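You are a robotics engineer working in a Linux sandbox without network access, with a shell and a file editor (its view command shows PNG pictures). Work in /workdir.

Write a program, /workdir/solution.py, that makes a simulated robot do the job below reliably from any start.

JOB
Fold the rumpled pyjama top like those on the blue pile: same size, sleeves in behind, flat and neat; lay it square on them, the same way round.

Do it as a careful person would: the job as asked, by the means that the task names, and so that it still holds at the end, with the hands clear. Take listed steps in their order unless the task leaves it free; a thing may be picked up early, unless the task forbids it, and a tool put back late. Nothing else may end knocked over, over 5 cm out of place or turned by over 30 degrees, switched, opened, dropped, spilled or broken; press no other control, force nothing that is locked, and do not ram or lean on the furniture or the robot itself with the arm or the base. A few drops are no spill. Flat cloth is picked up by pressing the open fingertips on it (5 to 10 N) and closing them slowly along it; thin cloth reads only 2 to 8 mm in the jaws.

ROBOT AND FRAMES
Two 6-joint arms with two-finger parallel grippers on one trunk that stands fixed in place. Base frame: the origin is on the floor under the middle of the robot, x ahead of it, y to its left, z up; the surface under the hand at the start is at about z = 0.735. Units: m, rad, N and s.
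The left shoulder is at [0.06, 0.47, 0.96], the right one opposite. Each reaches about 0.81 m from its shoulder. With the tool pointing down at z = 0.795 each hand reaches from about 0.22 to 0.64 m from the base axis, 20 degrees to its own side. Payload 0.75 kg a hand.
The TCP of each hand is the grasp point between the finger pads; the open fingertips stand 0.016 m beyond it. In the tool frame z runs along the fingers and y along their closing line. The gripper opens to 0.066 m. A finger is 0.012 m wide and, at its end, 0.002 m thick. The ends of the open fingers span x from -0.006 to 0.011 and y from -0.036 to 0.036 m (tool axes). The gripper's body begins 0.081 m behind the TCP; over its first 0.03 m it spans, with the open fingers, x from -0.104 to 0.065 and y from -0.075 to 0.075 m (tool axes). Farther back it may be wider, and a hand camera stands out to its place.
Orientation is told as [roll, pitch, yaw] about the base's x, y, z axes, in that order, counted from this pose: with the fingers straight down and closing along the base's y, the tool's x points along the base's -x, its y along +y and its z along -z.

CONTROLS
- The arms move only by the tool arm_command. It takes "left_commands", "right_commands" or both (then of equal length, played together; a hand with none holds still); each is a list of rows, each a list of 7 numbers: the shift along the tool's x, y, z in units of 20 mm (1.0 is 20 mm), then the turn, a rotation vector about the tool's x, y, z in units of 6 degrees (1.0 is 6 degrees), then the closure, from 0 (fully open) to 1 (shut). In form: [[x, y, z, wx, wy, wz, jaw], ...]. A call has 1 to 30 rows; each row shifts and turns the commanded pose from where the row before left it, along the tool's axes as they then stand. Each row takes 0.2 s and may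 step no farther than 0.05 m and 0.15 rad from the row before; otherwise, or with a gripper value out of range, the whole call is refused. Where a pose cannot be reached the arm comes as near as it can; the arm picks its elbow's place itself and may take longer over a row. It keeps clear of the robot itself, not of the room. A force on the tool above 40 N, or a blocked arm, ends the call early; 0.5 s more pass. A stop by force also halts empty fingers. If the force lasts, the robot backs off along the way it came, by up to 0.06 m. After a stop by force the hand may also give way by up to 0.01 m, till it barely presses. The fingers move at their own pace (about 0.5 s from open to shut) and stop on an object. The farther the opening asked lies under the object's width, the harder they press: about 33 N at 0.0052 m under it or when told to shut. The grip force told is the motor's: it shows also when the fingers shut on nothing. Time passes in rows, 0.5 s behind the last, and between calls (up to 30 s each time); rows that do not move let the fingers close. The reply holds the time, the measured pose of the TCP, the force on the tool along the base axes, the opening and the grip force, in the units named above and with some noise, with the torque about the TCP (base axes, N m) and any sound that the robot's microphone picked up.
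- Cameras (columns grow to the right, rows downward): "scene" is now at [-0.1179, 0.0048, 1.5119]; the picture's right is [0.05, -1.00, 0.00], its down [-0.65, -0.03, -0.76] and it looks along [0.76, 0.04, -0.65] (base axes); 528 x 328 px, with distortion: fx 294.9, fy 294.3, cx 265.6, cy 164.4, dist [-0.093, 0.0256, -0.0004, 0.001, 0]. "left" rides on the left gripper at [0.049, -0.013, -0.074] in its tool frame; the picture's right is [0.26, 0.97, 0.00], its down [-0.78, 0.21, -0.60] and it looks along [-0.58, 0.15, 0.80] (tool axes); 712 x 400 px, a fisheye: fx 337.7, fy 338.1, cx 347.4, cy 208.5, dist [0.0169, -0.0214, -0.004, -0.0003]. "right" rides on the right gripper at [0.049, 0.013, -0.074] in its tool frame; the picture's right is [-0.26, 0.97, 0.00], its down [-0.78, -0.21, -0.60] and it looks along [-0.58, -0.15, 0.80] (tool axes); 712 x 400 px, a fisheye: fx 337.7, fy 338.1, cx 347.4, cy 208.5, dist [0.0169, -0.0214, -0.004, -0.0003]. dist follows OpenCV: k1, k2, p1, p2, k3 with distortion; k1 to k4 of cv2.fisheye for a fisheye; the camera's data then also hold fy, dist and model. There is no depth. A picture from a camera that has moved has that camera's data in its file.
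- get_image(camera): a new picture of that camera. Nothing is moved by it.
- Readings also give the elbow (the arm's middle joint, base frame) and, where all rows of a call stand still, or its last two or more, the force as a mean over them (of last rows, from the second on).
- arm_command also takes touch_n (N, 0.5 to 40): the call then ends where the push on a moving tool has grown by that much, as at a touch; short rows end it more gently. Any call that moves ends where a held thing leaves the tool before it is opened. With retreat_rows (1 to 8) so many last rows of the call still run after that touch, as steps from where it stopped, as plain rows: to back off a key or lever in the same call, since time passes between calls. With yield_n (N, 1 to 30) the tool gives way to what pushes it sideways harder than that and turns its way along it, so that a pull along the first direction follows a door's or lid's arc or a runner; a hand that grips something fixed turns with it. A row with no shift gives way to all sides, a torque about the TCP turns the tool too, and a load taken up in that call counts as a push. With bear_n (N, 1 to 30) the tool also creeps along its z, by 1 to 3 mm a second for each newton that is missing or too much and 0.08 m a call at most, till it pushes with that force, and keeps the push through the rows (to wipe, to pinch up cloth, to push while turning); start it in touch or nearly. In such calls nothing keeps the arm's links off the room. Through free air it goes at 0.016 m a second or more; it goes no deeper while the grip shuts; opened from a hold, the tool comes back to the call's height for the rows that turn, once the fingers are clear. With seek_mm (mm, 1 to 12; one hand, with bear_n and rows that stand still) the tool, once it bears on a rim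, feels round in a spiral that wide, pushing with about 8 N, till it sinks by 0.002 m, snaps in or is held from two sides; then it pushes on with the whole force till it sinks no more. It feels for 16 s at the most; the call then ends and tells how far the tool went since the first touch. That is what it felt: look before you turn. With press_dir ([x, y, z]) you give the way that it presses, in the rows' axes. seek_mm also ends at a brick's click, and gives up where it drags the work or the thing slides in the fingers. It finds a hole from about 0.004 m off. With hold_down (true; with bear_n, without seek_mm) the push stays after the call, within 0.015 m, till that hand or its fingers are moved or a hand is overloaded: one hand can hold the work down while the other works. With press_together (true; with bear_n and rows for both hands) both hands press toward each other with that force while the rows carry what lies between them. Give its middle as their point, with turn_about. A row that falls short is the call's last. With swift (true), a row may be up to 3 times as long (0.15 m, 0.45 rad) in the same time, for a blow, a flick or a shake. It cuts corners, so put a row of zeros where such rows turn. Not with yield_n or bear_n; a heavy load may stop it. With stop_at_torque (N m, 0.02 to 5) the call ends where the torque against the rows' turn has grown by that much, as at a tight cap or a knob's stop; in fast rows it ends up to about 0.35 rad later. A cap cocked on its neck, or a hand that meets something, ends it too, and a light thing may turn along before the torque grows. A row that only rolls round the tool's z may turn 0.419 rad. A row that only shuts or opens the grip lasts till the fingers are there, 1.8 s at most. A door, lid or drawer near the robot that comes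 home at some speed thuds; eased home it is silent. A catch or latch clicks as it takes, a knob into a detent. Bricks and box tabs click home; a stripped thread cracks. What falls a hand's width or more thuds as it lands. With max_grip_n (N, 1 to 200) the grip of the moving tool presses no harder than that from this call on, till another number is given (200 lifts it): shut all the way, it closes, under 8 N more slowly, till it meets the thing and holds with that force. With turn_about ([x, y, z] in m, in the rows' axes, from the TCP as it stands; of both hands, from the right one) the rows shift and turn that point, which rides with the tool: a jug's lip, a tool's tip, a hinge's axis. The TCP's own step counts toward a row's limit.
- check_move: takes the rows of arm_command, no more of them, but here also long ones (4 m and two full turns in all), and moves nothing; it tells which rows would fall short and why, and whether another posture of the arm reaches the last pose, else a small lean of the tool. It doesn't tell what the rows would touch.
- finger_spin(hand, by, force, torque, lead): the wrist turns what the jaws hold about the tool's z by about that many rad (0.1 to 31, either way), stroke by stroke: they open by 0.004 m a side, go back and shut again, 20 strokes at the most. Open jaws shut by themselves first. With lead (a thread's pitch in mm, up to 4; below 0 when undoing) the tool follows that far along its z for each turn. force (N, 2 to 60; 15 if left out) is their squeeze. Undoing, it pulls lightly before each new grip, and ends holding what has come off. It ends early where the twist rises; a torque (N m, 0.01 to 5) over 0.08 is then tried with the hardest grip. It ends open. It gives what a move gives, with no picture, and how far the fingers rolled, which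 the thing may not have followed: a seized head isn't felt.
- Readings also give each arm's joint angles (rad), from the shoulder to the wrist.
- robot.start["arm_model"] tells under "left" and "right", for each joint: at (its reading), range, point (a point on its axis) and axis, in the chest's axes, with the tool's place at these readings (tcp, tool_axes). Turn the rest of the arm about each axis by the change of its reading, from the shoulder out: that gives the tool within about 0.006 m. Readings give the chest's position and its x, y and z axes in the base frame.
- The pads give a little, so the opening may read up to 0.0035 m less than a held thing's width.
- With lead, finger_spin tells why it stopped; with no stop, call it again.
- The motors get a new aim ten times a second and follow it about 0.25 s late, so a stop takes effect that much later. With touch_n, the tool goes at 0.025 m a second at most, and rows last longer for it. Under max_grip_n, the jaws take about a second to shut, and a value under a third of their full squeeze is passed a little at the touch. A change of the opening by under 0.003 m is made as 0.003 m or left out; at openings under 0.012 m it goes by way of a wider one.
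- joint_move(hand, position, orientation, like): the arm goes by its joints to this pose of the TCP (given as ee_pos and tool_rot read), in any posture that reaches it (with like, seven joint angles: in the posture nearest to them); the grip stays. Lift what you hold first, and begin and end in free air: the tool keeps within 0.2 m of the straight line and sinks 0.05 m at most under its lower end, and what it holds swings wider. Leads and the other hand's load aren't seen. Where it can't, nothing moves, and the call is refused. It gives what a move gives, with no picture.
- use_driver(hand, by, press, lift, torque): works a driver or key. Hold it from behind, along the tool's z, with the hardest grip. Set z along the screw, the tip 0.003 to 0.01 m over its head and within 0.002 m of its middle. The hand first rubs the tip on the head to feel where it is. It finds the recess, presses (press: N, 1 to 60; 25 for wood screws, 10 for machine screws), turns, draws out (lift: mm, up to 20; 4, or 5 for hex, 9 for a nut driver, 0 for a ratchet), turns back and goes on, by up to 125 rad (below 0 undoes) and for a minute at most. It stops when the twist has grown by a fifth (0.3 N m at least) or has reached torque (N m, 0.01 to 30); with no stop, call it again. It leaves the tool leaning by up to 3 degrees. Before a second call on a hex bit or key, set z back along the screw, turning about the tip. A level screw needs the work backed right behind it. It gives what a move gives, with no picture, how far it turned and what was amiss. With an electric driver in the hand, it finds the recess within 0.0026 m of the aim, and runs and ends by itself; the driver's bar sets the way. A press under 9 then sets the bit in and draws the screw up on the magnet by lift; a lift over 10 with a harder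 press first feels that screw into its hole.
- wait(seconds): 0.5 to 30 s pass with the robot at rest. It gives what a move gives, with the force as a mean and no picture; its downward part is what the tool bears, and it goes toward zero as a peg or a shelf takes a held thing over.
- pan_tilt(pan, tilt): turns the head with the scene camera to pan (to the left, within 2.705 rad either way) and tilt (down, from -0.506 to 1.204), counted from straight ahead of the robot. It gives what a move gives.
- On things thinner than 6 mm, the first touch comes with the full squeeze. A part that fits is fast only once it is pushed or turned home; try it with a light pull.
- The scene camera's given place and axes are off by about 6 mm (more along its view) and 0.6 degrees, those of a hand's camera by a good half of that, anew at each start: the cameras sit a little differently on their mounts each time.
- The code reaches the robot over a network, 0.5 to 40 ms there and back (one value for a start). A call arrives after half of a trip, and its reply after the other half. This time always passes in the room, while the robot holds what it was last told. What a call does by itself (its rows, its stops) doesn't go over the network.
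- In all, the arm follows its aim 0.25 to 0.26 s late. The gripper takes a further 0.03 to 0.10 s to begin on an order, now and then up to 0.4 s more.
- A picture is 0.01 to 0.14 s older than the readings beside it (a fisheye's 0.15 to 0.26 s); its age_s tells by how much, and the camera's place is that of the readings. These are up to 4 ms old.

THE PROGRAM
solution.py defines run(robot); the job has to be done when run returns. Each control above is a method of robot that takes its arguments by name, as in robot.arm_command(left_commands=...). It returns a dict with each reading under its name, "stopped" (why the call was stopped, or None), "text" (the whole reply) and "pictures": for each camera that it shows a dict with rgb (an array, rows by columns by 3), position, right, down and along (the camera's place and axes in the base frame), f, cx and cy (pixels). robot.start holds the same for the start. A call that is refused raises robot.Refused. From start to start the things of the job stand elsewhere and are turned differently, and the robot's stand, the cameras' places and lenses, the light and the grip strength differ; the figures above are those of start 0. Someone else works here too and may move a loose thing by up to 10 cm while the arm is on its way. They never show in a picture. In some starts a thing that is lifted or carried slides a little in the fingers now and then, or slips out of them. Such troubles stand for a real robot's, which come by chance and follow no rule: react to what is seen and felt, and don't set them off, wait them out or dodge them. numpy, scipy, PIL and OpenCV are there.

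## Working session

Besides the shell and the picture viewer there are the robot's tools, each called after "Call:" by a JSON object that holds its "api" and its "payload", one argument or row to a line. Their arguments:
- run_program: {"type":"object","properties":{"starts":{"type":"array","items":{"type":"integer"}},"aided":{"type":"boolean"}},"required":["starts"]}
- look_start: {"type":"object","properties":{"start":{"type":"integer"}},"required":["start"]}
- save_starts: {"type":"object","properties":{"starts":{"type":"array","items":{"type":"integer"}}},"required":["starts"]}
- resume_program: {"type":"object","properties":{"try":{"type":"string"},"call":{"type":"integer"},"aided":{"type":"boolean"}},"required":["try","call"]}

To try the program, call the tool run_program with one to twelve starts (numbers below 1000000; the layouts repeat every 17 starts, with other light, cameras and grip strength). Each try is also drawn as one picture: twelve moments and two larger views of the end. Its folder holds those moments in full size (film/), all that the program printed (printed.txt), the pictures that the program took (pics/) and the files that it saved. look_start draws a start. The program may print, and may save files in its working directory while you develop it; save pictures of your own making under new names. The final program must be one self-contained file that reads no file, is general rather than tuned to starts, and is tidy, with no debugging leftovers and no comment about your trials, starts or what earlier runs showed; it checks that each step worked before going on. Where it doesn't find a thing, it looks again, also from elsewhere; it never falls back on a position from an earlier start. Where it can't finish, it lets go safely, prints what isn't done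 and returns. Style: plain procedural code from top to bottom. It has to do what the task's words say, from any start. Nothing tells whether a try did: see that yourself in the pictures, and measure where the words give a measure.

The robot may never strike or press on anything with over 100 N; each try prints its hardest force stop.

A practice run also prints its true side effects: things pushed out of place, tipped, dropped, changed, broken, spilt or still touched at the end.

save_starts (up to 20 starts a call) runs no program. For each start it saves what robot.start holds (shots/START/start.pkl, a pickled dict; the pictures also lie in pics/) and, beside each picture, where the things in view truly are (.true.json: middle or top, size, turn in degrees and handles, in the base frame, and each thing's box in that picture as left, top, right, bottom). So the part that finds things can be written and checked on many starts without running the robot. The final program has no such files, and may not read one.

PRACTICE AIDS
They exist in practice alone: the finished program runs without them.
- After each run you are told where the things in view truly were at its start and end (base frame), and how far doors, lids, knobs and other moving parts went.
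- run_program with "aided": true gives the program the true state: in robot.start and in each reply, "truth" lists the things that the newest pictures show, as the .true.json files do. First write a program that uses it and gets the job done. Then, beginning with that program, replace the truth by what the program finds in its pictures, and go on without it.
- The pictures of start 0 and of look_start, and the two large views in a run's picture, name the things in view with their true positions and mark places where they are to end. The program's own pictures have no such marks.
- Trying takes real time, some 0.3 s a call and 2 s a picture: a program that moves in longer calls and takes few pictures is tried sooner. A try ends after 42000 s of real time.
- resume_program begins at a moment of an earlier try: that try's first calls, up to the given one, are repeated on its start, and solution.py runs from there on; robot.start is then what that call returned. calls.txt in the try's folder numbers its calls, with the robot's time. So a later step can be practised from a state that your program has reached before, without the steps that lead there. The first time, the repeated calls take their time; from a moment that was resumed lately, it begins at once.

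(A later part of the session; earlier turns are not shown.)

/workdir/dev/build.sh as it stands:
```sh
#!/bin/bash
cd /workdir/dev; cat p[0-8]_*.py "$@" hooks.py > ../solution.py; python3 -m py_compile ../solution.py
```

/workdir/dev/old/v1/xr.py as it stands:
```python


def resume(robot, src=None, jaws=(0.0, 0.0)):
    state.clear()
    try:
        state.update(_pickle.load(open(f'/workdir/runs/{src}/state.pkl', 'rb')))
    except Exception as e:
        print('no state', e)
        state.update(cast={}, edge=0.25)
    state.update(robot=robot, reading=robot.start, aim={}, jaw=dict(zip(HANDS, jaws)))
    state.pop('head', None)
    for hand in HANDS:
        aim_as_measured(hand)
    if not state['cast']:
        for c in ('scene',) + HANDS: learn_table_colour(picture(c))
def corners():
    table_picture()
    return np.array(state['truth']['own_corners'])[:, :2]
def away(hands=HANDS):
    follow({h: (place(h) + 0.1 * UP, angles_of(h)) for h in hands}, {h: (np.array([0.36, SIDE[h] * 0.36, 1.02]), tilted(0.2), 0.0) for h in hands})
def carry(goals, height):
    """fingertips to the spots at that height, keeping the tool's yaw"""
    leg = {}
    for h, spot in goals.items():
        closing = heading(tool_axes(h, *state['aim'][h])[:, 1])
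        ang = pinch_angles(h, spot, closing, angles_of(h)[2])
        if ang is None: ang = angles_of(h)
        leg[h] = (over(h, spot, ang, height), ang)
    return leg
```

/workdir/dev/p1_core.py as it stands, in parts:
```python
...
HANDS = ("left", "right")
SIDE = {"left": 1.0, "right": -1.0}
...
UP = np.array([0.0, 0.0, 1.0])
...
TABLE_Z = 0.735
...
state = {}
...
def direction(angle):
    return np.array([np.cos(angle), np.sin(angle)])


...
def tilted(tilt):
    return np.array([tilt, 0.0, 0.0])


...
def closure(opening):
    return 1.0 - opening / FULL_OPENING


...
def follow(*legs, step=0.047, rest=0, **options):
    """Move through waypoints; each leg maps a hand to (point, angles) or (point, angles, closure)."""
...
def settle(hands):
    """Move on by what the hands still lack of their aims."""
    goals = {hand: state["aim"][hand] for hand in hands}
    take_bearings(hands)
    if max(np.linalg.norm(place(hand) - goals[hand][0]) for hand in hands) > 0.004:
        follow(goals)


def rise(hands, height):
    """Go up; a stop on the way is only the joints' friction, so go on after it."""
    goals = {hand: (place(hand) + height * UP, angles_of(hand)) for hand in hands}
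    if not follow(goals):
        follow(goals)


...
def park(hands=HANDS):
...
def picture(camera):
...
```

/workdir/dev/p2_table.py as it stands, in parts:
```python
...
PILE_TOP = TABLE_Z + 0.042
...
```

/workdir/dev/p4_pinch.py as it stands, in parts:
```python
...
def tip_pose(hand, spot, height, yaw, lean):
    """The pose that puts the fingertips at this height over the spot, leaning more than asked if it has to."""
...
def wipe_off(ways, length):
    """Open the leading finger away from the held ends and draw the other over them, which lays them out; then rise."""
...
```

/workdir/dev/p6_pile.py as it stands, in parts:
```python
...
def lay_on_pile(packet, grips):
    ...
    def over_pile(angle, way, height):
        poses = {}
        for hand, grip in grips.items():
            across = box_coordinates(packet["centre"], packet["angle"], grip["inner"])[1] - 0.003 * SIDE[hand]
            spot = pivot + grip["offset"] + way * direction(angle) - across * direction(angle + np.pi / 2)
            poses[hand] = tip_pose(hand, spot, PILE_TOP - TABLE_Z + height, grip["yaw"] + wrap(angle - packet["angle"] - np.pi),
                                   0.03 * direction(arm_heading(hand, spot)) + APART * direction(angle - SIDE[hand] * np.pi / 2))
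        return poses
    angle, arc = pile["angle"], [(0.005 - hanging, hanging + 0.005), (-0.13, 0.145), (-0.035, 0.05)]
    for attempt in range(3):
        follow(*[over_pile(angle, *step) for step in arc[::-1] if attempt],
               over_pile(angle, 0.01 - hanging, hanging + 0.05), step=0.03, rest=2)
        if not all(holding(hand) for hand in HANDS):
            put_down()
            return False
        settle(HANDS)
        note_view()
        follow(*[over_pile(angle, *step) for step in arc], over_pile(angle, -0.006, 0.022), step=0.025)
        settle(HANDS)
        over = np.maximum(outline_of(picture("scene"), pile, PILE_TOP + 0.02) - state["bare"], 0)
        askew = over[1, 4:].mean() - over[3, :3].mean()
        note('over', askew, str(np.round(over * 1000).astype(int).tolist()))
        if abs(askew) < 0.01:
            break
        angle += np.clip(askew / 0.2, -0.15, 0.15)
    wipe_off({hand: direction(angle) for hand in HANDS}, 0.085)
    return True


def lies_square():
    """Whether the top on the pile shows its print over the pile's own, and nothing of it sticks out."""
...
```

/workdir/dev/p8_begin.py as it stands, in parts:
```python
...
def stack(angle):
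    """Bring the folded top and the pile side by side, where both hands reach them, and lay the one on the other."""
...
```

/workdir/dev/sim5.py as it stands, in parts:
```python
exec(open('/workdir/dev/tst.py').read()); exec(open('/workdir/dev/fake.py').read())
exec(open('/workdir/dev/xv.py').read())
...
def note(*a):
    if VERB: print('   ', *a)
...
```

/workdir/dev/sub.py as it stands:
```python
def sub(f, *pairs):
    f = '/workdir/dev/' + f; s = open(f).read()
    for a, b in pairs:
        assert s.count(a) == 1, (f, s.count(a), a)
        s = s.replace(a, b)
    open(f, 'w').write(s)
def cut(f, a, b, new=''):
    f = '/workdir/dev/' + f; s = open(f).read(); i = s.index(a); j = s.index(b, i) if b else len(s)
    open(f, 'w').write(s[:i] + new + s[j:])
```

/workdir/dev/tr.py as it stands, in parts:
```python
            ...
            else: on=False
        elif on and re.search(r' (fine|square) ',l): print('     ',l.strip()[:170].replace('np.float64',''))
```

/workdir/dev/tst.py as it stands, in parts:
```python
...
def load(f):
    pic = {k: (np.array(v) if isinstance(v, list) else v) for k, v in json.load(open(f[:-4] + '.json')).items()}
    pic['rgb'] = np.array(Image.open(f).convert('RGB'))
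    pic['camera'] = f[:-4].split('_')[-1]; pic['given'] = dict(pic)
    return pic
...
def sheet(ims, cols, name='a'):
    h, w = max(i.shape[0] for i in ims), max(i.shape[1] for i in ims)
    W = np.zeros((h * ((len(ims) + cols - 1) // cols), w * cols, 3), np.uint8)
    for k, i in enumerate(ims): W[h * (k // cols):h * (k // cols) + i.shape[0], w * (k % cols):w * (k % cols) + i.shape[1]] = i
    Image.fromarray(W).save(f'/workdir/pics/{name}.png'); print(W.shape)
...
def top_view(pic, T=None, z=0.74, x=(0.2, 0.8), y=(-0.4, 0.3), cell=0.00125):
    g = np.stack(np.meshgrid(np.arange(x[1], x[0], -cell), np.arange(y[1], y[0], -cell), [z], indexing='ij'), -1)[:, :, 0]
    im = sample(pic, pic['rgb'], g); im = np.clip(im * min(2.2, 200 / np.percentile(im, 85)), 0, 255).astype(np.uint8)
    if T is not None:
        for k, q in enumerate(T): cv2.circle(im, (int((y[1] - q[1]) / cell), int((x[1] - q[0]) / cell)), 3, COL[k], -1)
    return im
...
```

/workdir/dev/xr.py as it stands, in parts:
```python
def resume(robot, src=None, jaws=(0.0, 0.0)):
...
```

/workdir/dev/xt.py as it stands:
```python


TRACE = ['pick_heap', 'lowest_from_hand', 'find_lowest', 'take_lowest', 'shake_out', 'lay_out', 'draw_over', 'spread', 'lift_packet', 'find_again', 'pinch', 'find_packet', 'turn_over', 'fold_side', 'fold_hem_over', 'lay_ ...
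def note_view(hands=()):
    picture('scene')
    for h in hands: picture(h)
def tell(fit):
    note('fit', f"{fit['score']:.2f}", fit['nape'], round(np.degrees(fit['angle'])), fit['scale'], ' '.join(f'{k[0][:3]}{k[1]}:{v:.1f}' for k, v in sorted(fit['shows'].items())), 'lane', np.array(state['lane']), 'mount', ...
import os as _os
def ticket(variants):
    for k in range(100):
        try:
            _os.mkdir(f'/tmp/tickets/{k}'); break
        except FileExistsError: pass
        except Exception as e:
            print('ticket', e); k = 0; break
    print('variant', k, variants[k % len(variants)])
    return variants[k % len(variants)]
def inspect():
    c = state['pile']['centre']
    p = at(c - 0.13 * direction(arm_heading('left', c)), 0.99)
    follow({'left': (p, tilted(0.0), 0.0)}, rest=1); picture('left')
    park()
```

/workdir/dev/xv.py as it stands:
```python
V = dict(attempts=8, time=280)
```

```bash
cd /workdir/dev; cat >> xt.py <<'EOF'
def true_state(label):
    picture('scene')
    if 'truth' not in state: return
    T = state['truth']; p = max(state['true_pile'], key=lambda p: p['centre'][2])
    a = np.radians(p['yaw'] + 90); A = np.array([[np.cos(a), np.sin(a)], [-np.sin(a), np.cos(a)]])
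    f = lambda q: np.round(np.append(A @ (np.array(q[:2]) - p['centre'][:2]), q[2] - 0.777) * 1000).astype(int).tolist()
    note('TRUE', label, 'centre', f(T['centre']), 'top', round((T['top_z'] - 0.777) * 1000), 'corners', sorted(f(c) for c in T['corners']), 'neck', f(T['neck']), 'hem', f(T['own_corners'][0]), f(T['own_corners'][1]), T['lies_open'])
def side_view(c=None):
    c = state['pile']['centre'] if c is None else c
    p = np.array([c[0] - 0.03, c[1] - 0.19, 0.805])
    follow({'right': (p + 0.12 * UP, tilted(0.9), 0.0)}, {'right': (p, tilted(0.9), 0.0)}, rest=1); picture('right')
    rise(['right'], 0.12)
EOF
cat > x15.py <<'EOF'


def strokes(across, start, end, h0, h1):
    pile = state['pile']; angle = pile['angle']
    def pose(way, height):
        return {hand: (*tip_pose(hand, pile['centre'] + way * direction(angle) + SIDE[hand] * across * direction(angle + np.pi / 2), PILE_TOP - TABLE_Z + height,
                                 angle + SIDE[hand] * np.pi / 2, 0.3 * direction(angle - SIDE[hand] * 1.3)), closure(0.004)) for hand in HANDS}
    follow(pose(start, 0.1), pose(start, h0 + 0.03), pose(start, h0), rest=1)
    settle(HANDS)
    follow(pose(end, h1), step=0.014)
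    rise(HANDS, 0.1)


def run(robot):
    resume(robot, '041_start63')
    state.update(stacked=False, home=None, pile=dict(centre=np.array([0.389, 0.107]), angle=0.06))
    true_state('packet')
    if not stack(np.pi): return
    park(); true_state('laid'); side_view()
    strokes(0.055, -0.03, 0.11, 0.022, 0.014)
    side_view(); park(); true_state('stroked'); inspect()
EOF
./build.sh xr.py xt.py xv.py x15.py
```

```text
(no output)
```

Call:
{"api": "resume_program", "payload": {
  "try": "041_start63",
  "call": 120,
  "aided": true
}}

```text
start 63: the program ran to its end; ended at 263 s after 40 calls; force stops 0; side effects: pj pile was pushed out of place; picture: runs/042_start63/film.png
truly, at the start (base frame, m): rumpled pyjama top middle [0.452, -0.024, 0.757], its own corners (two of the hem, then the upper outer ends) [[0.404, -0.053, 0.738], [0.455, -0.018, 0.737], [0.492, -0.081, 0.736], [0.395, 0.085, 0.736]], the middle of its top edge [0.493, 0.017, 0.737], 22% lying open; slatted drainer middle [0.32, -0.355, 0.744], turned 0.0 degrees; folded pyjama top middle [0.488, 0.314, 0.766], turned -116.0 degrees; folded pyjama top middle [0.497, 0.318, 0.745], turned -119.0 degrees; pink soap middle [0.32, -0.47, 0.747], turned 0.0 degrees
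truly, at the end (base frame, m): rumpled pyjama top middle [0.375, 0.106, 0.792], its own corners (two of the hem, then the upper outer ends) [[0.459, 0.133, 0.79], [0.474, 0.095, 0.789], [0.352, 0.155, 0.794], [0.423, 0.08, 0.797]], the middle of its top edge [0.484, 0.09, 0.8], 24% lying open; pink soap middle [0.32, -0.47, 0.747], turned 0.0 degrees; soap dish middle [0.32, -0.595, 0.75], turned 0.0 degrees; slatted drainer middle [0.32, -0.355, 0.744], turned 0.0 degrees; soap lid middle [0.32, -0.72, 0.759], turned 0.0 degrees
```

```bash
cd /workdir/dev; cut -c1-250 ../runs/042_start63/log.txt | grep -v "pic \[" | sed 's/np.float64//g' | tail -42; ls ../runs/042_start63/pics | tr '\n' ' '
```

```text
 198.0  1163 TRUE packet centre [160, -409, -29] top 2 corners [[32, -371, -32], [77, -536, -39], [210, -290, -35], [282, -450, -27]] neck [65, -482, -40] hem [77, -427, -36] [83, -481, -14] 0.27
 199.0  1164 pile {'score': np.float32(1.0865386), 'centre': array([0.376, 0.104]), 'angle': (0.007640122440170316)}
 199.0  1165 fine {'score': np.float32(1.0865386), 'centre': array([0.389, 0.107]), 'angle': (0.05680466617116111), 'size': array([0.207, 0.173])}
 199.0  1165 < find_packet (<(380, 581)>, 3.142) -> {centre:[ 0.433 -0.137], angle:3.142, size:[0.218 0.173], fill:0.985}
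 204.0  1168   #4 18  l[ 0.351 -0.064  0.799] e[1. 2. 4.] F[ 2. -5.  4.] w64.8 q4=-0.2 r[ 0.352 -0.208  0.797] e[ 2. -0.  2.] F[2. 2. 6.] w65.8 q4=-0.1
 204.0  1169 < find_again (<pic>, {pic:<pic>, mask:<(380, 581)>, print:<(380, 581)>, hidden:<(380, 581)>, z:0.743}, [ 0.354 -0.07 ]) -> [-0.001  0.002]
 204.0  1170 < find_again (<pic>, {pic:<pic>, mask:<(380, 581)>, print:<(380, 581)>, hidden:<(380, 581)>, z:0.743}, [ 0.354 -0.204]) -> [ 0.003 -0.004]
 205.3  1175   #7 3  l[ 0.349 -0.058  0.758] e[1. 3. 0.] F[-1.  2.  6.] w64.8 q4=-0.2 r[ 0.352 -0.216  0.759] e[ 0. -2.  2.] F[2. 2. 7.] w65.6 q4=-0.2
 208.7  1217   #8 14  l[ 0.38  -0.064  0.754] e[ 2. -1.  5.] F[-1. -2. 10.] w6.4 q4=-0.5
 212.2  1270   #9 15  r[ 0.382 -0.213  0.755] e[-0. -1.  4.] F[-8. -8. 16.] w6.4 q4=-1.0
 212.2  1270 < pinch ({left:{spot:[ 0.387 -0.068], yaw:1.571, lean:[ 0.2  -0.12], out:[-1.  0.], dip:0.200, opening:0.066, cost:0.014, inner:[ 0.387 -0.07 ], scoop:0.250,  -> True
 214.2  1298   #13 4  l[ 0.398 -0.064  0.818] e[-0. -1. -2.] F[-4.  6. -6.] w5.2 q4=-0.2 r[ 0.401 -0.213  0.818] e[ 1.  1. -2.] F[-2. -2. -9.] w5.0 q4=-0.1
 214.2  1299 bare 0 999
 215.9  1316   #15 5  l[ 0.437 -0.062  0.964] e[-2. -2. -9.] F[ 1. -4. -4.] w5.2 q4=-0.3 r[ 0.443 -0.215  0.975] e[-2. -1. -1.] F[-1.  1. -8.] w5.0 q4=-0.0
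 215.9  1316 < lift_packet ({pic:<pic>, mask:<(380, 581)>, print:<(380, 581)>, hidden:<(380, 581)>, z:0.743}, {centre:[ 0.433 -0.137], angle:3.142, size:[0.218 0.173], fill:0.98 -> {left:{spot:[ 0.387 -0.068], yaw:1.571, lean:[ 0.2  -0.12], out:[-1. 
 218.8  1347   #16 12  l[0.277 0.178 0.992] e[ 1.  1. -6.] F[  8. -11.   0.] w5.2 q4=0.1 r[0.285 0.021 0.99 ] e[-4. -2. -8.] F[ -9. -20.  -8.] w5.0 q4=0.0
 219.6  1357   #17 1  l[0.277 0.178 1.   ] e[0. 0. 2.] F[ 1. -0. -8.] w5.2 q4=0.1 r[0.287 0.023 0.998] e[-2.  1. -0.] F[-11. -20.  -8.] w5.0 q4=0.0
 222.8  1403   #19 12  l[0.416 0.184 0.817] e[ 0. -1.  2.] F[-10.   8.   2.] w5.2 q4=0.1 r[0.429 0.029 0.819] e[1. 0. 5.] F[3. 5. 5.] w5.0 q4=0.1
 223.5  1415   #20 1  l[0.414 0.186 0.814] e[-2.  1. -1.] F[ 3. -4.  5.] w5.2 q4=0.1 r[0.429 0.028 0.814] e[ 1. -0.  0.] F[6. 8. 4.] w5.0 q4=0.1
 223.5  1415 over -0.0005298918037763096 [[0, 0, 0, 0, 0, 0, 0], [0, 0, 0, 0, 2, 4, 3], [0, 0, 0, 0, 1, 0, 0], [0, 9, 2, 0, 0, 0, 0]]
 226.1  1448   #22 9  l[0.5   0.189 0.826] e[-0. -1. -1.] F[-15.   8.   1.] w50.0 q4=0.1 r[0.513 0.033 0.826] e[ 1. -0. -3.] F[-20. -20.   1.] w50.0 q4=0.2
 227.3  1459   #23 3  l[0.499 0.19  0.908] e[-2. -0.  1.] F[-2.  2. -7.] w50.0 q4=0.1 r[0.514 0.033 0.906] e[ 1. -0. -3.] F[20. 22. -0.] w50.0 q4=0.2
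 227.3  1459 < lay_on_pile ({centre:[ 0.433 -0.137], angle:3.142, size:[0.218 0.173], fill:0.985}, {left:{spot:[ 0.387 -0.068], yaw:1.571, lean:[ 0.2  -0.12], out:[-1.  0.], dip -> True
 231.1  1462   #24 16  l[0.24  0.499 1.027] e[ 0. -1. -3.] F[ 9. -0.  6.] w64.0 q4=0.0 r[ 0.241 -0.498  1.027] e[ 2.  2. -3.] F[ 4.  1. -8.] w65.0 q4=0.0
 231.1  1462 TRUE laid centre [-20, -2, 17] top 49 corners [[-100, 87, 19], [-99, -96, 18], [68, 86, 15], [82, -86, 9]] neck [37, -32, 34] hem [67, 18, 16] [81, -21, 13] 0.23
 234.9  1465   #26 16  r[ 0.357 -0.083  0.805] e[-2. -0.  0.] F[ -6. -11.   4.] w65.0 q4=-0.0
 236.3  1467   #28 4  r[ 0.359 -0.081  0.925] e[-0.  2. -0.] F[-1. -1. -8.] w65.0 q4=-0.0
 242.2  1485   #29 23  l[0.349 0.173 0.809] e[-5.  5. -4.] F[ 2. -1.  7.] w4.2 q4=0.3 r[0.36  0.039 0.809] e[-2. -4. -5.] F[2. 2. 4.] w4.0 q4=0.1
 242.9  1495   #30 1  l[0.357 0.166 0.815] e[ 2. -2.  2.] F[-8.  9.  2.] w4.2 q4=0.3 r[0.363 0.045 0.816] e[1. 1. 3.] F[-12. -18.   2.] w4.0 q4=0.1
 245.7  1525   #31 11  l[0.497 0.17  0.806] e[ 2. -5.  0.] F[-14.   8.   2.] w4.2 q4=0.3 r[0.499 0.046 0.804] e[-1. -1.  2.] F[-18. -17.   4.] w4.0 q4=0.5
 247.1  1537   #32 4  l[0.499 0.169 0.91 ] e[ 5. -6.  4.] F[-1.  0. -8.] w4.2 q4=0.2 r[0.501 0.048 0.904] e[0. 1. 1.] F[-2. -1. -7.] w4.0 q4=0.4
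 252.6  1541   #33 25  r[ 0.357 -0.081  0.81 ] e[-2.  2.  5.] F[ -7. -10.   3.] w66.0 q4=-0.0
 254.0  1542   #35 4  r[ 0.36  -0.078  0.93 ] e[1. 5. 5.] F[-1. -2. -8.] w66.0 q4=-0.0
 257.6  1545   #36 15  l[0.244 0.497 1.035] e[ 4. -3.  5.] F[8. 0. 1.] w66.0 q4=-0.0 r[ 0.24  -0.495  1.037] e[0. 5. 7.] F[ 4.  1. -8.] w66.0 q4=-0.0
 257.6  1545 TRUE stroked centre [-16, -2, 15] top 40 corners [[-98, -95, 19], [-98, 82, 16], [68, 88, 7], [83, -90, 3]] neck [91, -25, 23] hem [70, 19, 13] [82, -20, 12] 0.24
 260.2  1547   #38 10  l[0.303 0.202 0.986] e[ 1. -2. -4.] F[-8. 10. -5.] w66.0 q4=-0.0
 263.0  1549   #40 11  l[0.239 0.498 1.029] e[-1. -2. -1.] F[8. 1. 6.] w66.0 q4=-0.0 r[ 0.239 -0.502  1.031] e[-1. -2.  1.] F[-3.  2.  6.] w66.0 q4=0.0
147_scene.json 147_scene.png 149_scene.json 149_scene.png 151_left.json 151_left.png 152_right.json 152_right.png 157_scene.json 157_scene.png 158_left.json 158_left.png 159_right.json 159_right.png 161_scene.json 161_scene.png 165_scene.json 165_scene.png 168_scene.json 168_scene.png 172_scene.json 172_scene.png 174_right.json 174_right.png 182_right.json 182_right.png 185_scene.json 185_scene.png 187_left.json 187_left.png 
```

```bash
cd /workdir/dev; cat > raw.py <<'EOF'
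# raw.py RUN:START:n,n ... : hand pictures at full size (turned upright), scene pictures as top views of the pile
exec(open('/workdir/dev/tst.py').read())
ims=[]
for arg in sys.argv[1:]:
    r,s,ns=arg.split(':')
    for n in ns.split(','):
        f=glob.glob(f'/workdir/runs/{int(r):03d}_start{s}/pics/{int(n):03d}_*.png')[0]; p=load(f)
        im=top_view(p,z=0.787,x=(0.26,0.56),y=(-0.15,0.38),cell=0.00075) if 'scene' in f else np.clip(p['rgb'][::-1,::-1]*min(2.4,205/np.percentile(p['rgb'],85)),0,255).astype(np.uint8)
        im=np.ascontiguousarray(im); cv2.putText(im,f'{r}/{s} {n}',(3,14),0,0.45,(255,0,0)); ims.append(im)
sheet(ims,2)
EOF
python3 raw.py 42:63:174,182,158,159,172,187
```

```text
(1203, 1424, 3)
```

View /workdir/pics/a.png

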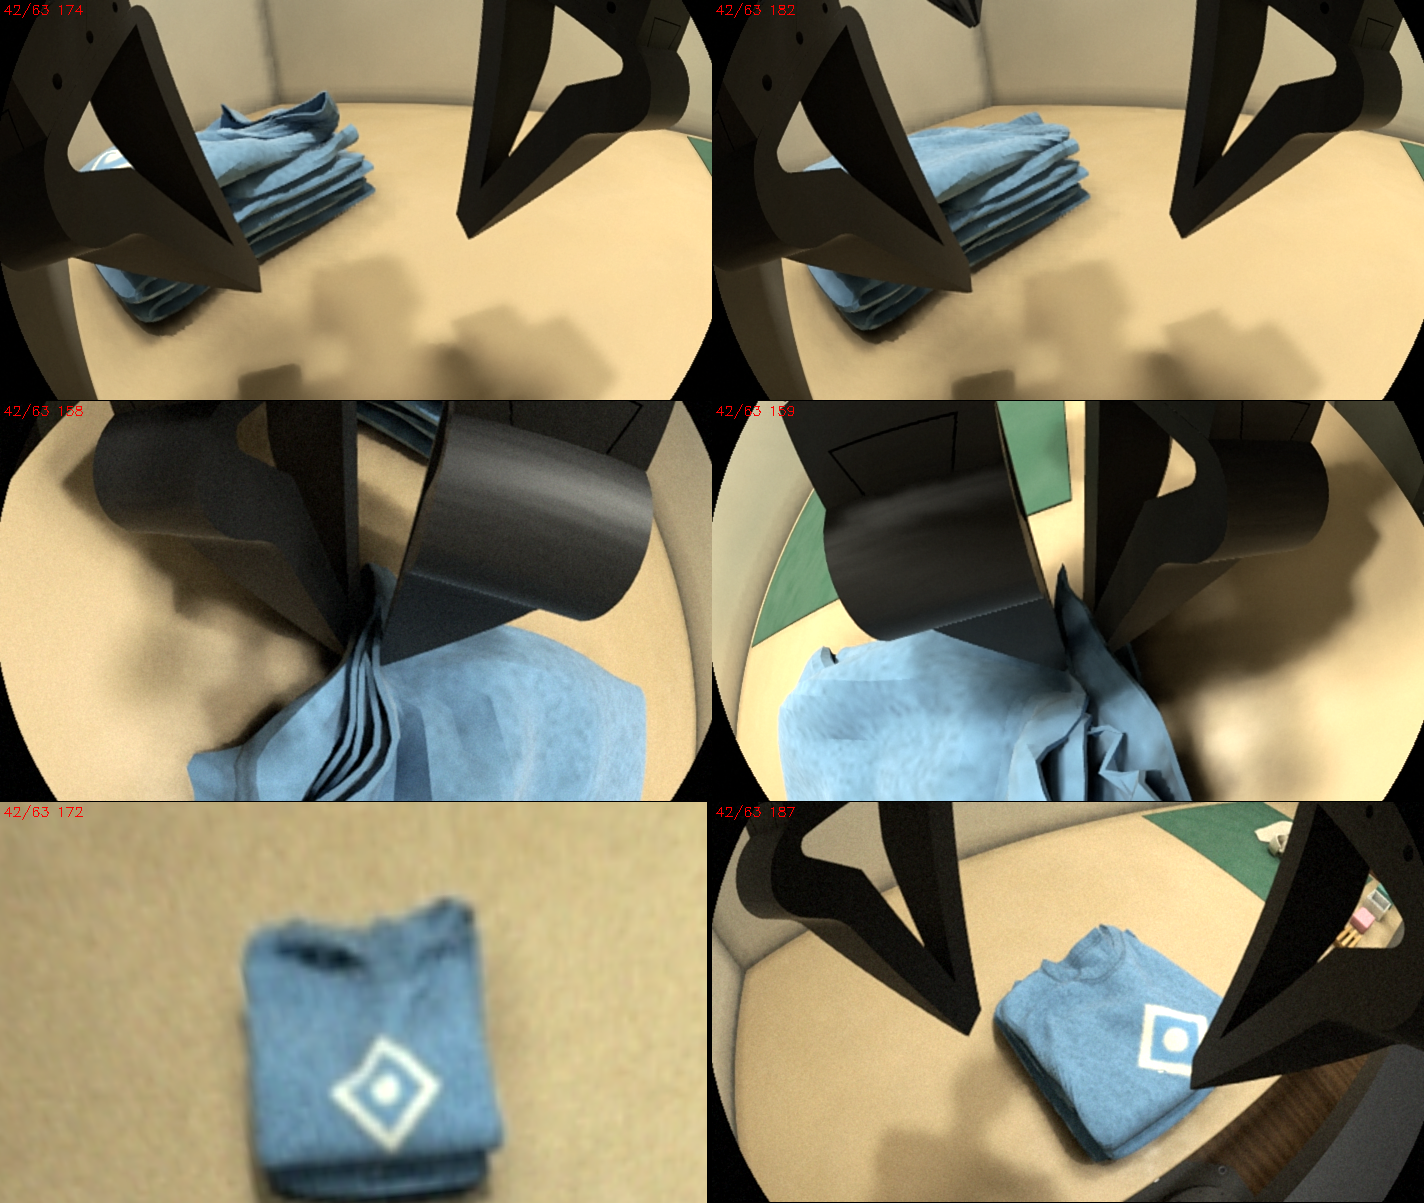

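```bash
cd /workdir/dev; cat > /tmp/e.py <<'EOF'
from sub import *
sub('p6_pile.py', ("[(0.005 - hanging, hanging + 0.005), (-0.13, 0.145), (-0.035, 0.05)]", "[(-0.01 - hanging, hanging), (-0.125, 0.135), (-0.025, 0.055)]"),
 ("over_pile(angle, 0.01 - hanging, hanging + 0.05)", "over_pile(angle, -0.005 - hanging, hanging + 0.05)"),
 ("over_pile(angle, -0.006, 0.022)", "over_pile(angle, 0.006, 0.022)"),
 ('''    wipe_off({hand: direction(angle) for hand in HANDS}, 0.085)
    return True
''', '''    wipe_off({hand: direction(angle) for hand in HANDS}, 0.075)
    return True


def smooth_out():
    """Stroke the top on the pile lightly from its print over its collar."""
    pile = state["pile"]

    def pose(way, height):
        poses = {}
        for hand in HANDS:
            aside = pile["angle"] + SIDE[hand] * np.pi / 2
            spot = pile["centre"] + way * direction(pile["angle"]) + 0.055 * direction(aside)
            lean = 0.3 * direction(pile["angle"] - SIDE[hand] * 1.3)
            poses[hand] = (*tip_pose(hand, spot, PILE_TOP - TABLE_Z + height, aside, lean), closure(0.004))
        return poses
    follow(pose(-0.03, 0.08), pose(-0.03, 0.022), rest=1)
    settle(HANDS)
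    follow(pose(0.115, 0.014), step=0.014)
    rise(HANDS, 0.08)
'''))
EOF
PYTHONPATH=. python3 /tmp/e.py
sed -i 's/p = np.array(\[c\[0\] - 0.03, c\[1\] - 0.19, 0.805\])/p = np.array([c[0] - 0.075, c[1] - 0.19, 0.805])/' xt.py
sed -i "s/^def true_state(label):/def true_state(label):\n    state.pop('truth', None); turn_head(0.1, 0.85)/" xt.py
cat > x15.py <<'EOF'


def run(robot):
    resume(robot, '041_start63')
    state.update(stacked=False, home=None, pile=dict(centre=np.array([0.389, 0.107]), angle=0.06))
    if not stack(np.pi): return
    smooth_out()
    side_view(); park(); true_state('stroked'); lies_square()
EOF
./build.sh xr.py xt.py xv.py x15.py
```

```text
(no output)
```

Call:
{"api": "resume_program", "payload": {
  "try": "041_start63",
  "call": 120,
  "aided": true
}}

```text
start 63: the program ran to its end; ended at 275 s after 49 calls; force stops 0; side effects: pj pile was pushed out of place; picture: runs/043_start63/film.png
truly, at the start (base frame, m): rumpled pyjama top middle [0.452, -0.024, 0.757], its own corners (two of the hem, then the upper outer ends) [[0.404, -0.053, 0.738], [0.455, -0.018, 0.737], [0.492, -0.081, 0.736], [0.395, 0.085, 0.736]], the middle of its top edge [0.493, 0.017, 0.737], 22% lying open; slatted drainer middle [0.32, -0.355, 0.744], turned 0.0 degrees; folded pyjama top middle [0.488, 0.314, 0.766], turned -116.0 degrees; folded pyjama top middle [0.497, 0.318, 0.745], turned -119.0 degrees; pink soap middle [0.32, -0.47, 0.747], turned 0.0 degrees
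truly, at the end (base frame, m): rumpled pyjama top middle [0.386, 0.109, 0.791], its own corners (two of the hem, then the upper outer ends) [[0.469, 0.13, 0.788], [0.483, 0.088, 0.787], [0.362, 0.163, 0.791], [0.43, 0.078, 0.796]], the middle of its top edge [0.485, 0.078, 0.789], 24% lying open; pink soap middle [0.32, -0.47, 0.747], turned 0.0 degrees; soap dish middle [0.32, -0.595, 0.75], turned 0.0 degrees; slatted drainer middle [0.32, -0.355, 0.744], turned 0.0 degrees; soap lid middle [0.32, -0.72, 0.759], turned 0.0 degrees
```

```bash
cd /workdir/dev; grep -E "TRUE|square|over |!!|Error" ../runs/043_start63/log.txt | cut -c1-260; python3 raw.py 43:63:$(ls ../runs/043_start63/pics | grep png | tail -4 | cut -c1-3 | tr '\n' ',' | sed 's/,$//')
```

```text
 248.1   419 over 0.005249856919571384 [[0, 0, 2, 0, 0, 0, 0], [0, 0, 0, 0, 4, 7, 8], [0, 0, 0, 0, 0, 1, 0], [0, 3, 0, 0, 0, 0, 0]]
 269.0   503 TRUE stroked centre [-5, 0, 14] top 41 corners [[-89, -85, 25], [-86, 91, 8], [94, 77, 15], [120, -72, 0]] neck [92, -37, 12] hem [79, 16, 11] [90, -27, 10] 0.24
 269.0   504 square [ 0.041 -0.006] 0.0 [[18, 9, 8, 11, 14, 11, 6], [-4, -3, -2, 2, 6, 7, 5], [-2, 0, 0, -1, 0, 1, 0], [-2, -1, 0, 0, -1, -1, -1]]
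(802, 1424, 3)
```

View /workdir/pics/a.png

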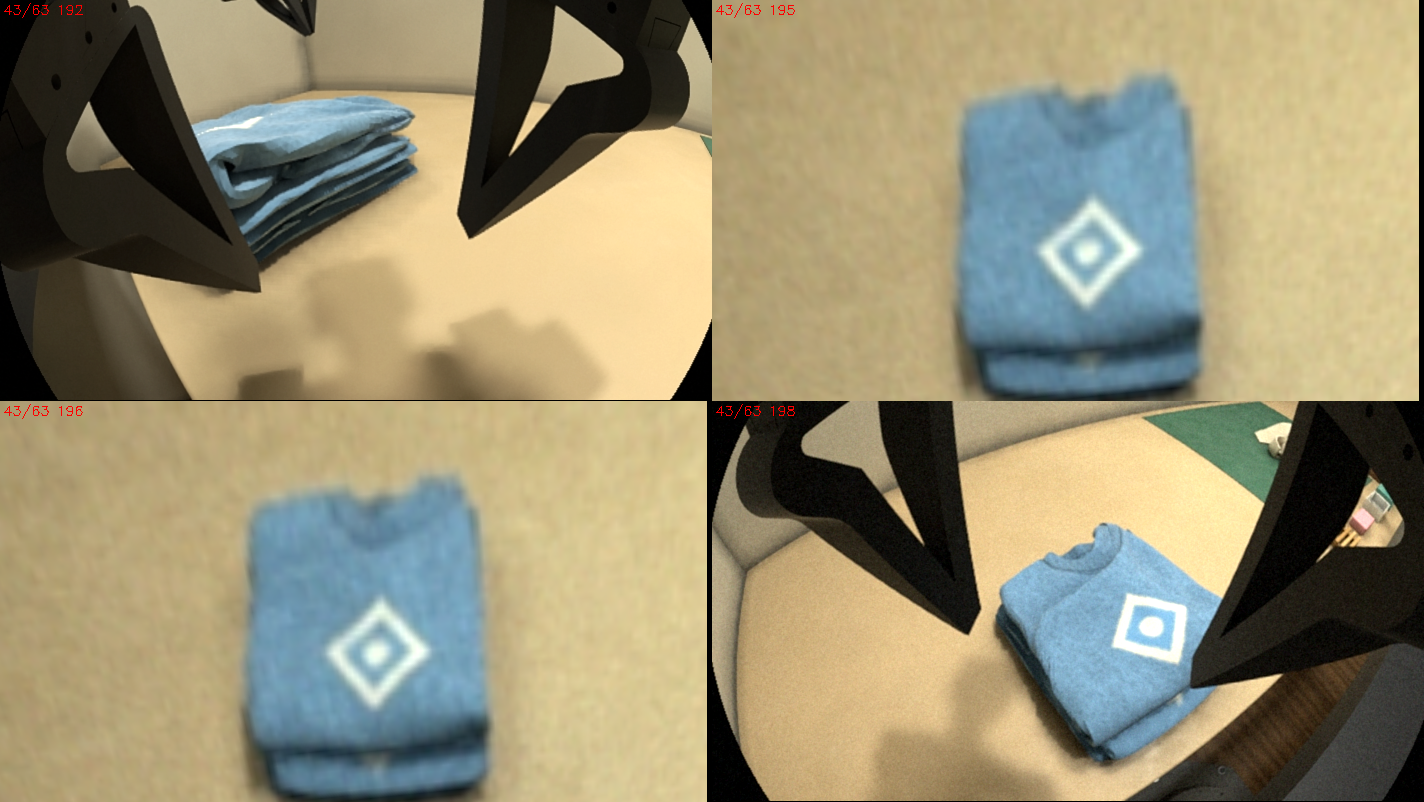

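```bash
cd /workdir/dev; cut -c1-190 ../runs/043_start63/log.txt | grep -v "pic \[\|find_again\|pile {\|fine {" | sed 's/np.float64//g' | head -36; python3 raw.py 43:63:$(ls ../runs/043_start63/pics | grep png | tail -10 | head -6 | cut -c1-3 | tr '\n' ',' | sed 's/,$//')
```

```text
 199.0     4 < find_packet (<(380, 581)>, 3.142) -> {centre:[ 0.433 -0.137], angle:3.142, size:[0.218 0.173], fill:0.985}
 203.9     7   #3 18  l[ 0.351 -0.061  0.798] e[0. 3. 3.] F[ 2. -6.  4.] w64.8 q4=-0.2 r[ 0.353 -0.209  0.797] e[ 2. -0.  2.] F[2. 2. 6.] w65.8 q4=-0.1
 205.3    14   #6 3  l[ 0.349 -0.057  0.759] e[1. 2. 2.] F[ 2. -4.  5.] w64.8 q4=-0.2 r[ 0.352 -0.215  0.759] e[ 0. -1.  2.] F[2. 3. 7.] w65.8 q4=-0.2
 208.6    51   #7 14  l[ 0.38  -0.062  0.754] e[ 2. -2.  4.] F[-3.  4. 11.] w7.0 q4=-0.5
 212.2    95   #8 15  r[ 0.382 -0.213  0.754] e[ 0. -0.  4.] F[-8. -8. 16.] w6.4 q4=-1.0
 212.2    95 < pinch ({left:{spot:[ 0.387 -0.067], yaw:1.571, lean:[ 0.2  -0.12], out:[-1.  0.], dip:0.200, opening:0.066, cost:0.014, inner:[ 0.387 -0.068], scoop:0.250,  -> True
 213.6   115   #12 4  l[ 0.4   -0.063  0.815] e[ 1. -1. -5.] F[-13.  24.   1.] w6.2 q4=-0.2 r[ 0.401 -0.21   0.818] e[ 2.  3. -3.] F[-2.  0. -8.] w4.8 q4=-0.1
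 215.1   130   #13 4  l[ 0.384 -0.062  0.754] e[ 6. -2.  0.] F[ 2. -5.  9.] w6.8 q4=-0.5 r[ 0.388 -0.214  0.756] e[ 6. -2.  2.] F[ 2.  1. 11.] w5.0 q4=-1.0
 218.0   156   #14 7  l[ 0.313 -0.057  0.763] e[  2.   3. -10.] F[  7. -19.  -7.] w50.2 q4=-0.5 r[ 0.317 -0.217  0.767] e[ 1. -4. -4.] F[ 8.  8. -8.] w50.4 q4=-1.0
 219.0   162   #15 2  l[ 0.314 -0.059  0.848] e[ 2.  1. -4.] F[-0.  2. -7.] w50.2 q4=-0.5 r[ 0.314 -0.212  0.848] e[-2.  0. -3.] F[-1. -2. -9.] w50.4 q4=-0.5
 219.0   162 < lift_packet ({pic:<pic>, mask:<(380, 581)>, print:<(380, 581)>, hidden:<(380, 581)>, z:0.743}, {centre:[ 0.433 -0.137], angle:3.142, size:[0.218 0.173], fill:0.98 -> None
 222.6   164   #16 15  l[0.241 0.498 1.022] e[ 1. -2. -8.] F[ 3. -2. -8.] w65.2 q4=-0.0 r[ 0.239 -0.501  1.025] e[-1. -1. -5.] F[ 4.  1. -9.] w65.6 q4=0.0
 222.6   165 < find_packet (<(380, 581)>, 3.142) -> {centre:[ 0.415 -0.147], angle:3.019, size:[0.211 0.174], fill:0.971}
 227.5   168   #18 18  l[ 0.344 -0.069  0.797] e[-1.  2.  1.] F[ 3. -5.  5.] w65.2 q4=-0.1 r[ 0.328 -0.202  0.795] e[-1.  3. -0.] F[3. 2. 5.] w65.6 q4=-0.2
 228.9   174   #21 3  l[ 0.34  -0.063  0.757] e[-2.  2. -0.] F[ 2. -3.  7.] w65.4 q4=-0.1 r[ 0.326 -0.212  0.757] e[-3. -2. -0.] F[2. 4. 5.] w65.6 q4=-0.3
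 232.7   210   #22 14  l[ 0.369 -0.072  0.754] e[-2. -2.  5.] F[-4.  9. 12.] w6.0 q4=-0.4
 236.3   260   #23 15  r[ 0.36  -0.209  0.756] e[1. 3. 6.] F[ 0.  2. 13.] w7.0 q4=-1.3
 236.3   260 < pinch ({left:{spot:[ 0.375 -0.077], yaw:1.449, lean:[ 0.184 -0.143], out:[-0.993  0.122], dip:0.200, opening:0.066, cost:0.014, inner:[ 0.38 -0.08], scoop:0 -> True
 238.5   291   #27 7  l[ 0.385 -0.075  0.809] e[ -2.  -1. -11.] F[-14.  23.   1.] w5.2 q4=-0.1 r[ 0.376 -0.21   0.815] e[-1.  1. -5.] F[-1. -2. -8.] w6.2 q4=-0.1
 238.5   292 bare 0 1099
 240.3   318   #29 6  l[ 0.425 -0.076  0.955] e[ -3.   0. -10.] F[-1. -1. -6.] w5.2 q4=-0.2 r[ 0.42  -0.217  0.961] e[-2.  0. -7.] F[-1.  0. -7.] w6.2 q4=-0.1
 240.3   318 < lift_packet ({pic:<pic>, mask:<(380, 581)>, print:<(380, 581)>, hidden:<(380, 581)>, z:0.743}, {centre:[ 0.415 -0.147], angle:3.019, size:[0.211 0.174], fill:0.97 -> {left:{sp
 243.3   351   #30 12  l[0.267 0.173 0.983] e[-1. -1. -8.] F[  8. -12.   0.] w5.2 q4=0.1 r[0.284 0.025 0.983] e[ 4. -0. -7.] F[ -9. -20.  -7.] w6.2 q4=0.1
 244.1   359   #31 1  l[0.268 0.173 0.992] e[-1. -1.  1.] F[-1. -0. -8.] w5.2 q4=0.1 r[0.28  0.028 0.996] e[-0.  2.  6.] F[-3. -7. -8.] w6.2 q4=0.1
 247.3   407   #33 13  l[0.425 0.182 0.812] e[-2. -0. -2.] F[-11.   7.   4.] w5.2 q4=0.1 r[0.432 0.032 0.814] e[-7. -1.  0.] F[3. 4. 5.] w6.2 q4=0.2
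 248.1   418   #34 1  l[0.429 0.182 0.814] e[ 2. -1. -0.] F[-11.   7.   0.] w5.2 q4=0.1 r[0.439 0.035 0.813] e[ 0.  2. -1.] F[-19. -22.   2.] w6.2 q4=0.2
 248.1   419 over 0.005249856919571384 [[0, 0, 2, 0, 0, 0, 0], [0, 0, 0, 0, 4, 7, 8], [0, 0, 0, 0, 0, 1, 0], [0, 3, 0, 0, 0, 0, 0]]
 250.5   441   #36 8  l[0.502 0.188 0.825] e[ 1.  1. -2.] F[-15.   8.   2.] w50.0 q4=0.1 r[0.513 0.038 0.828] e[-1.  1. -1.] F[-16. -15.   2.] w50.0 q4=0.2
 251.8   446   #37 3  l[0.506 0.187 0.907] e[ 4. -0.  0.] F[-1.  0. -8.] w50.0 q4=0.1 r[0.518 0.038 0.911] e[4. 1. 3.] F[ 7.  8. -4.] w50.0 q4=0.2
 251.8   446 < lay_on_pile ({centre:[ 0.415 -0.147], angle:3.019, size:[0.211 0.174], fill:0.971}, {left:{spot:[ 0.375 -0.077], yaw:1.449, lean:[ 0.184 -0.143], out:[-0.993  0.1 -> True
 254.5   457   #38 8  l[0.356 0.169 0.813] e[ 2.  2. -1.] F[-1.  1.  4.] w4.0 q4=0.3 r[0.361 0.045 0.813] e[-1.  1. -1.] F[3. 5. 5.] w3.2 q4=0.1
 257.3   486   #39 11  l[0.499 0.174 0.805] e[ 0. -2. -0.] F[-13.   8.   2.] w4.0 q4=0.3 r[0.507 0.046 0.802] e[ 2. -2. -0.] F[-19. -17.   4.] w3.2 q4=0.5
 258.4   495   #40 3  l[0.499 0.174 0.885] e[-0. -2. -0.] F[-1.  1. -7.] w4.0 q4=0.2 r[0.511 0.047 0.885] e[ 5. -1.  3.] F[-2. -3. -6.] w3.2 q4=0.4
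 264.0   499   #41 25  r[ 0.316 -0.084  0.81 ] e[ 2. -1.  5.] F[ -8. -10.   3.] w65.6 q4=0.0
 265.4   501   #43 4  r[ 0.318 -0.085  0.93 ] e[ 4. -2.  5.] F[-2. -0. -8.] w65.6 q4=0.0
 269.0   503   #44 15  l[0.242 0.497 1.03 ] e[ 2. -3. -0.] F[ 3. -1. -8.] w66.0 q4=0.0 r[ 0.239 -0.5    1.033] e[-1. -0.  3.] F[ 1.  2. -8.] w65.6 q4=0.0
(1203, 1424, 3)
```

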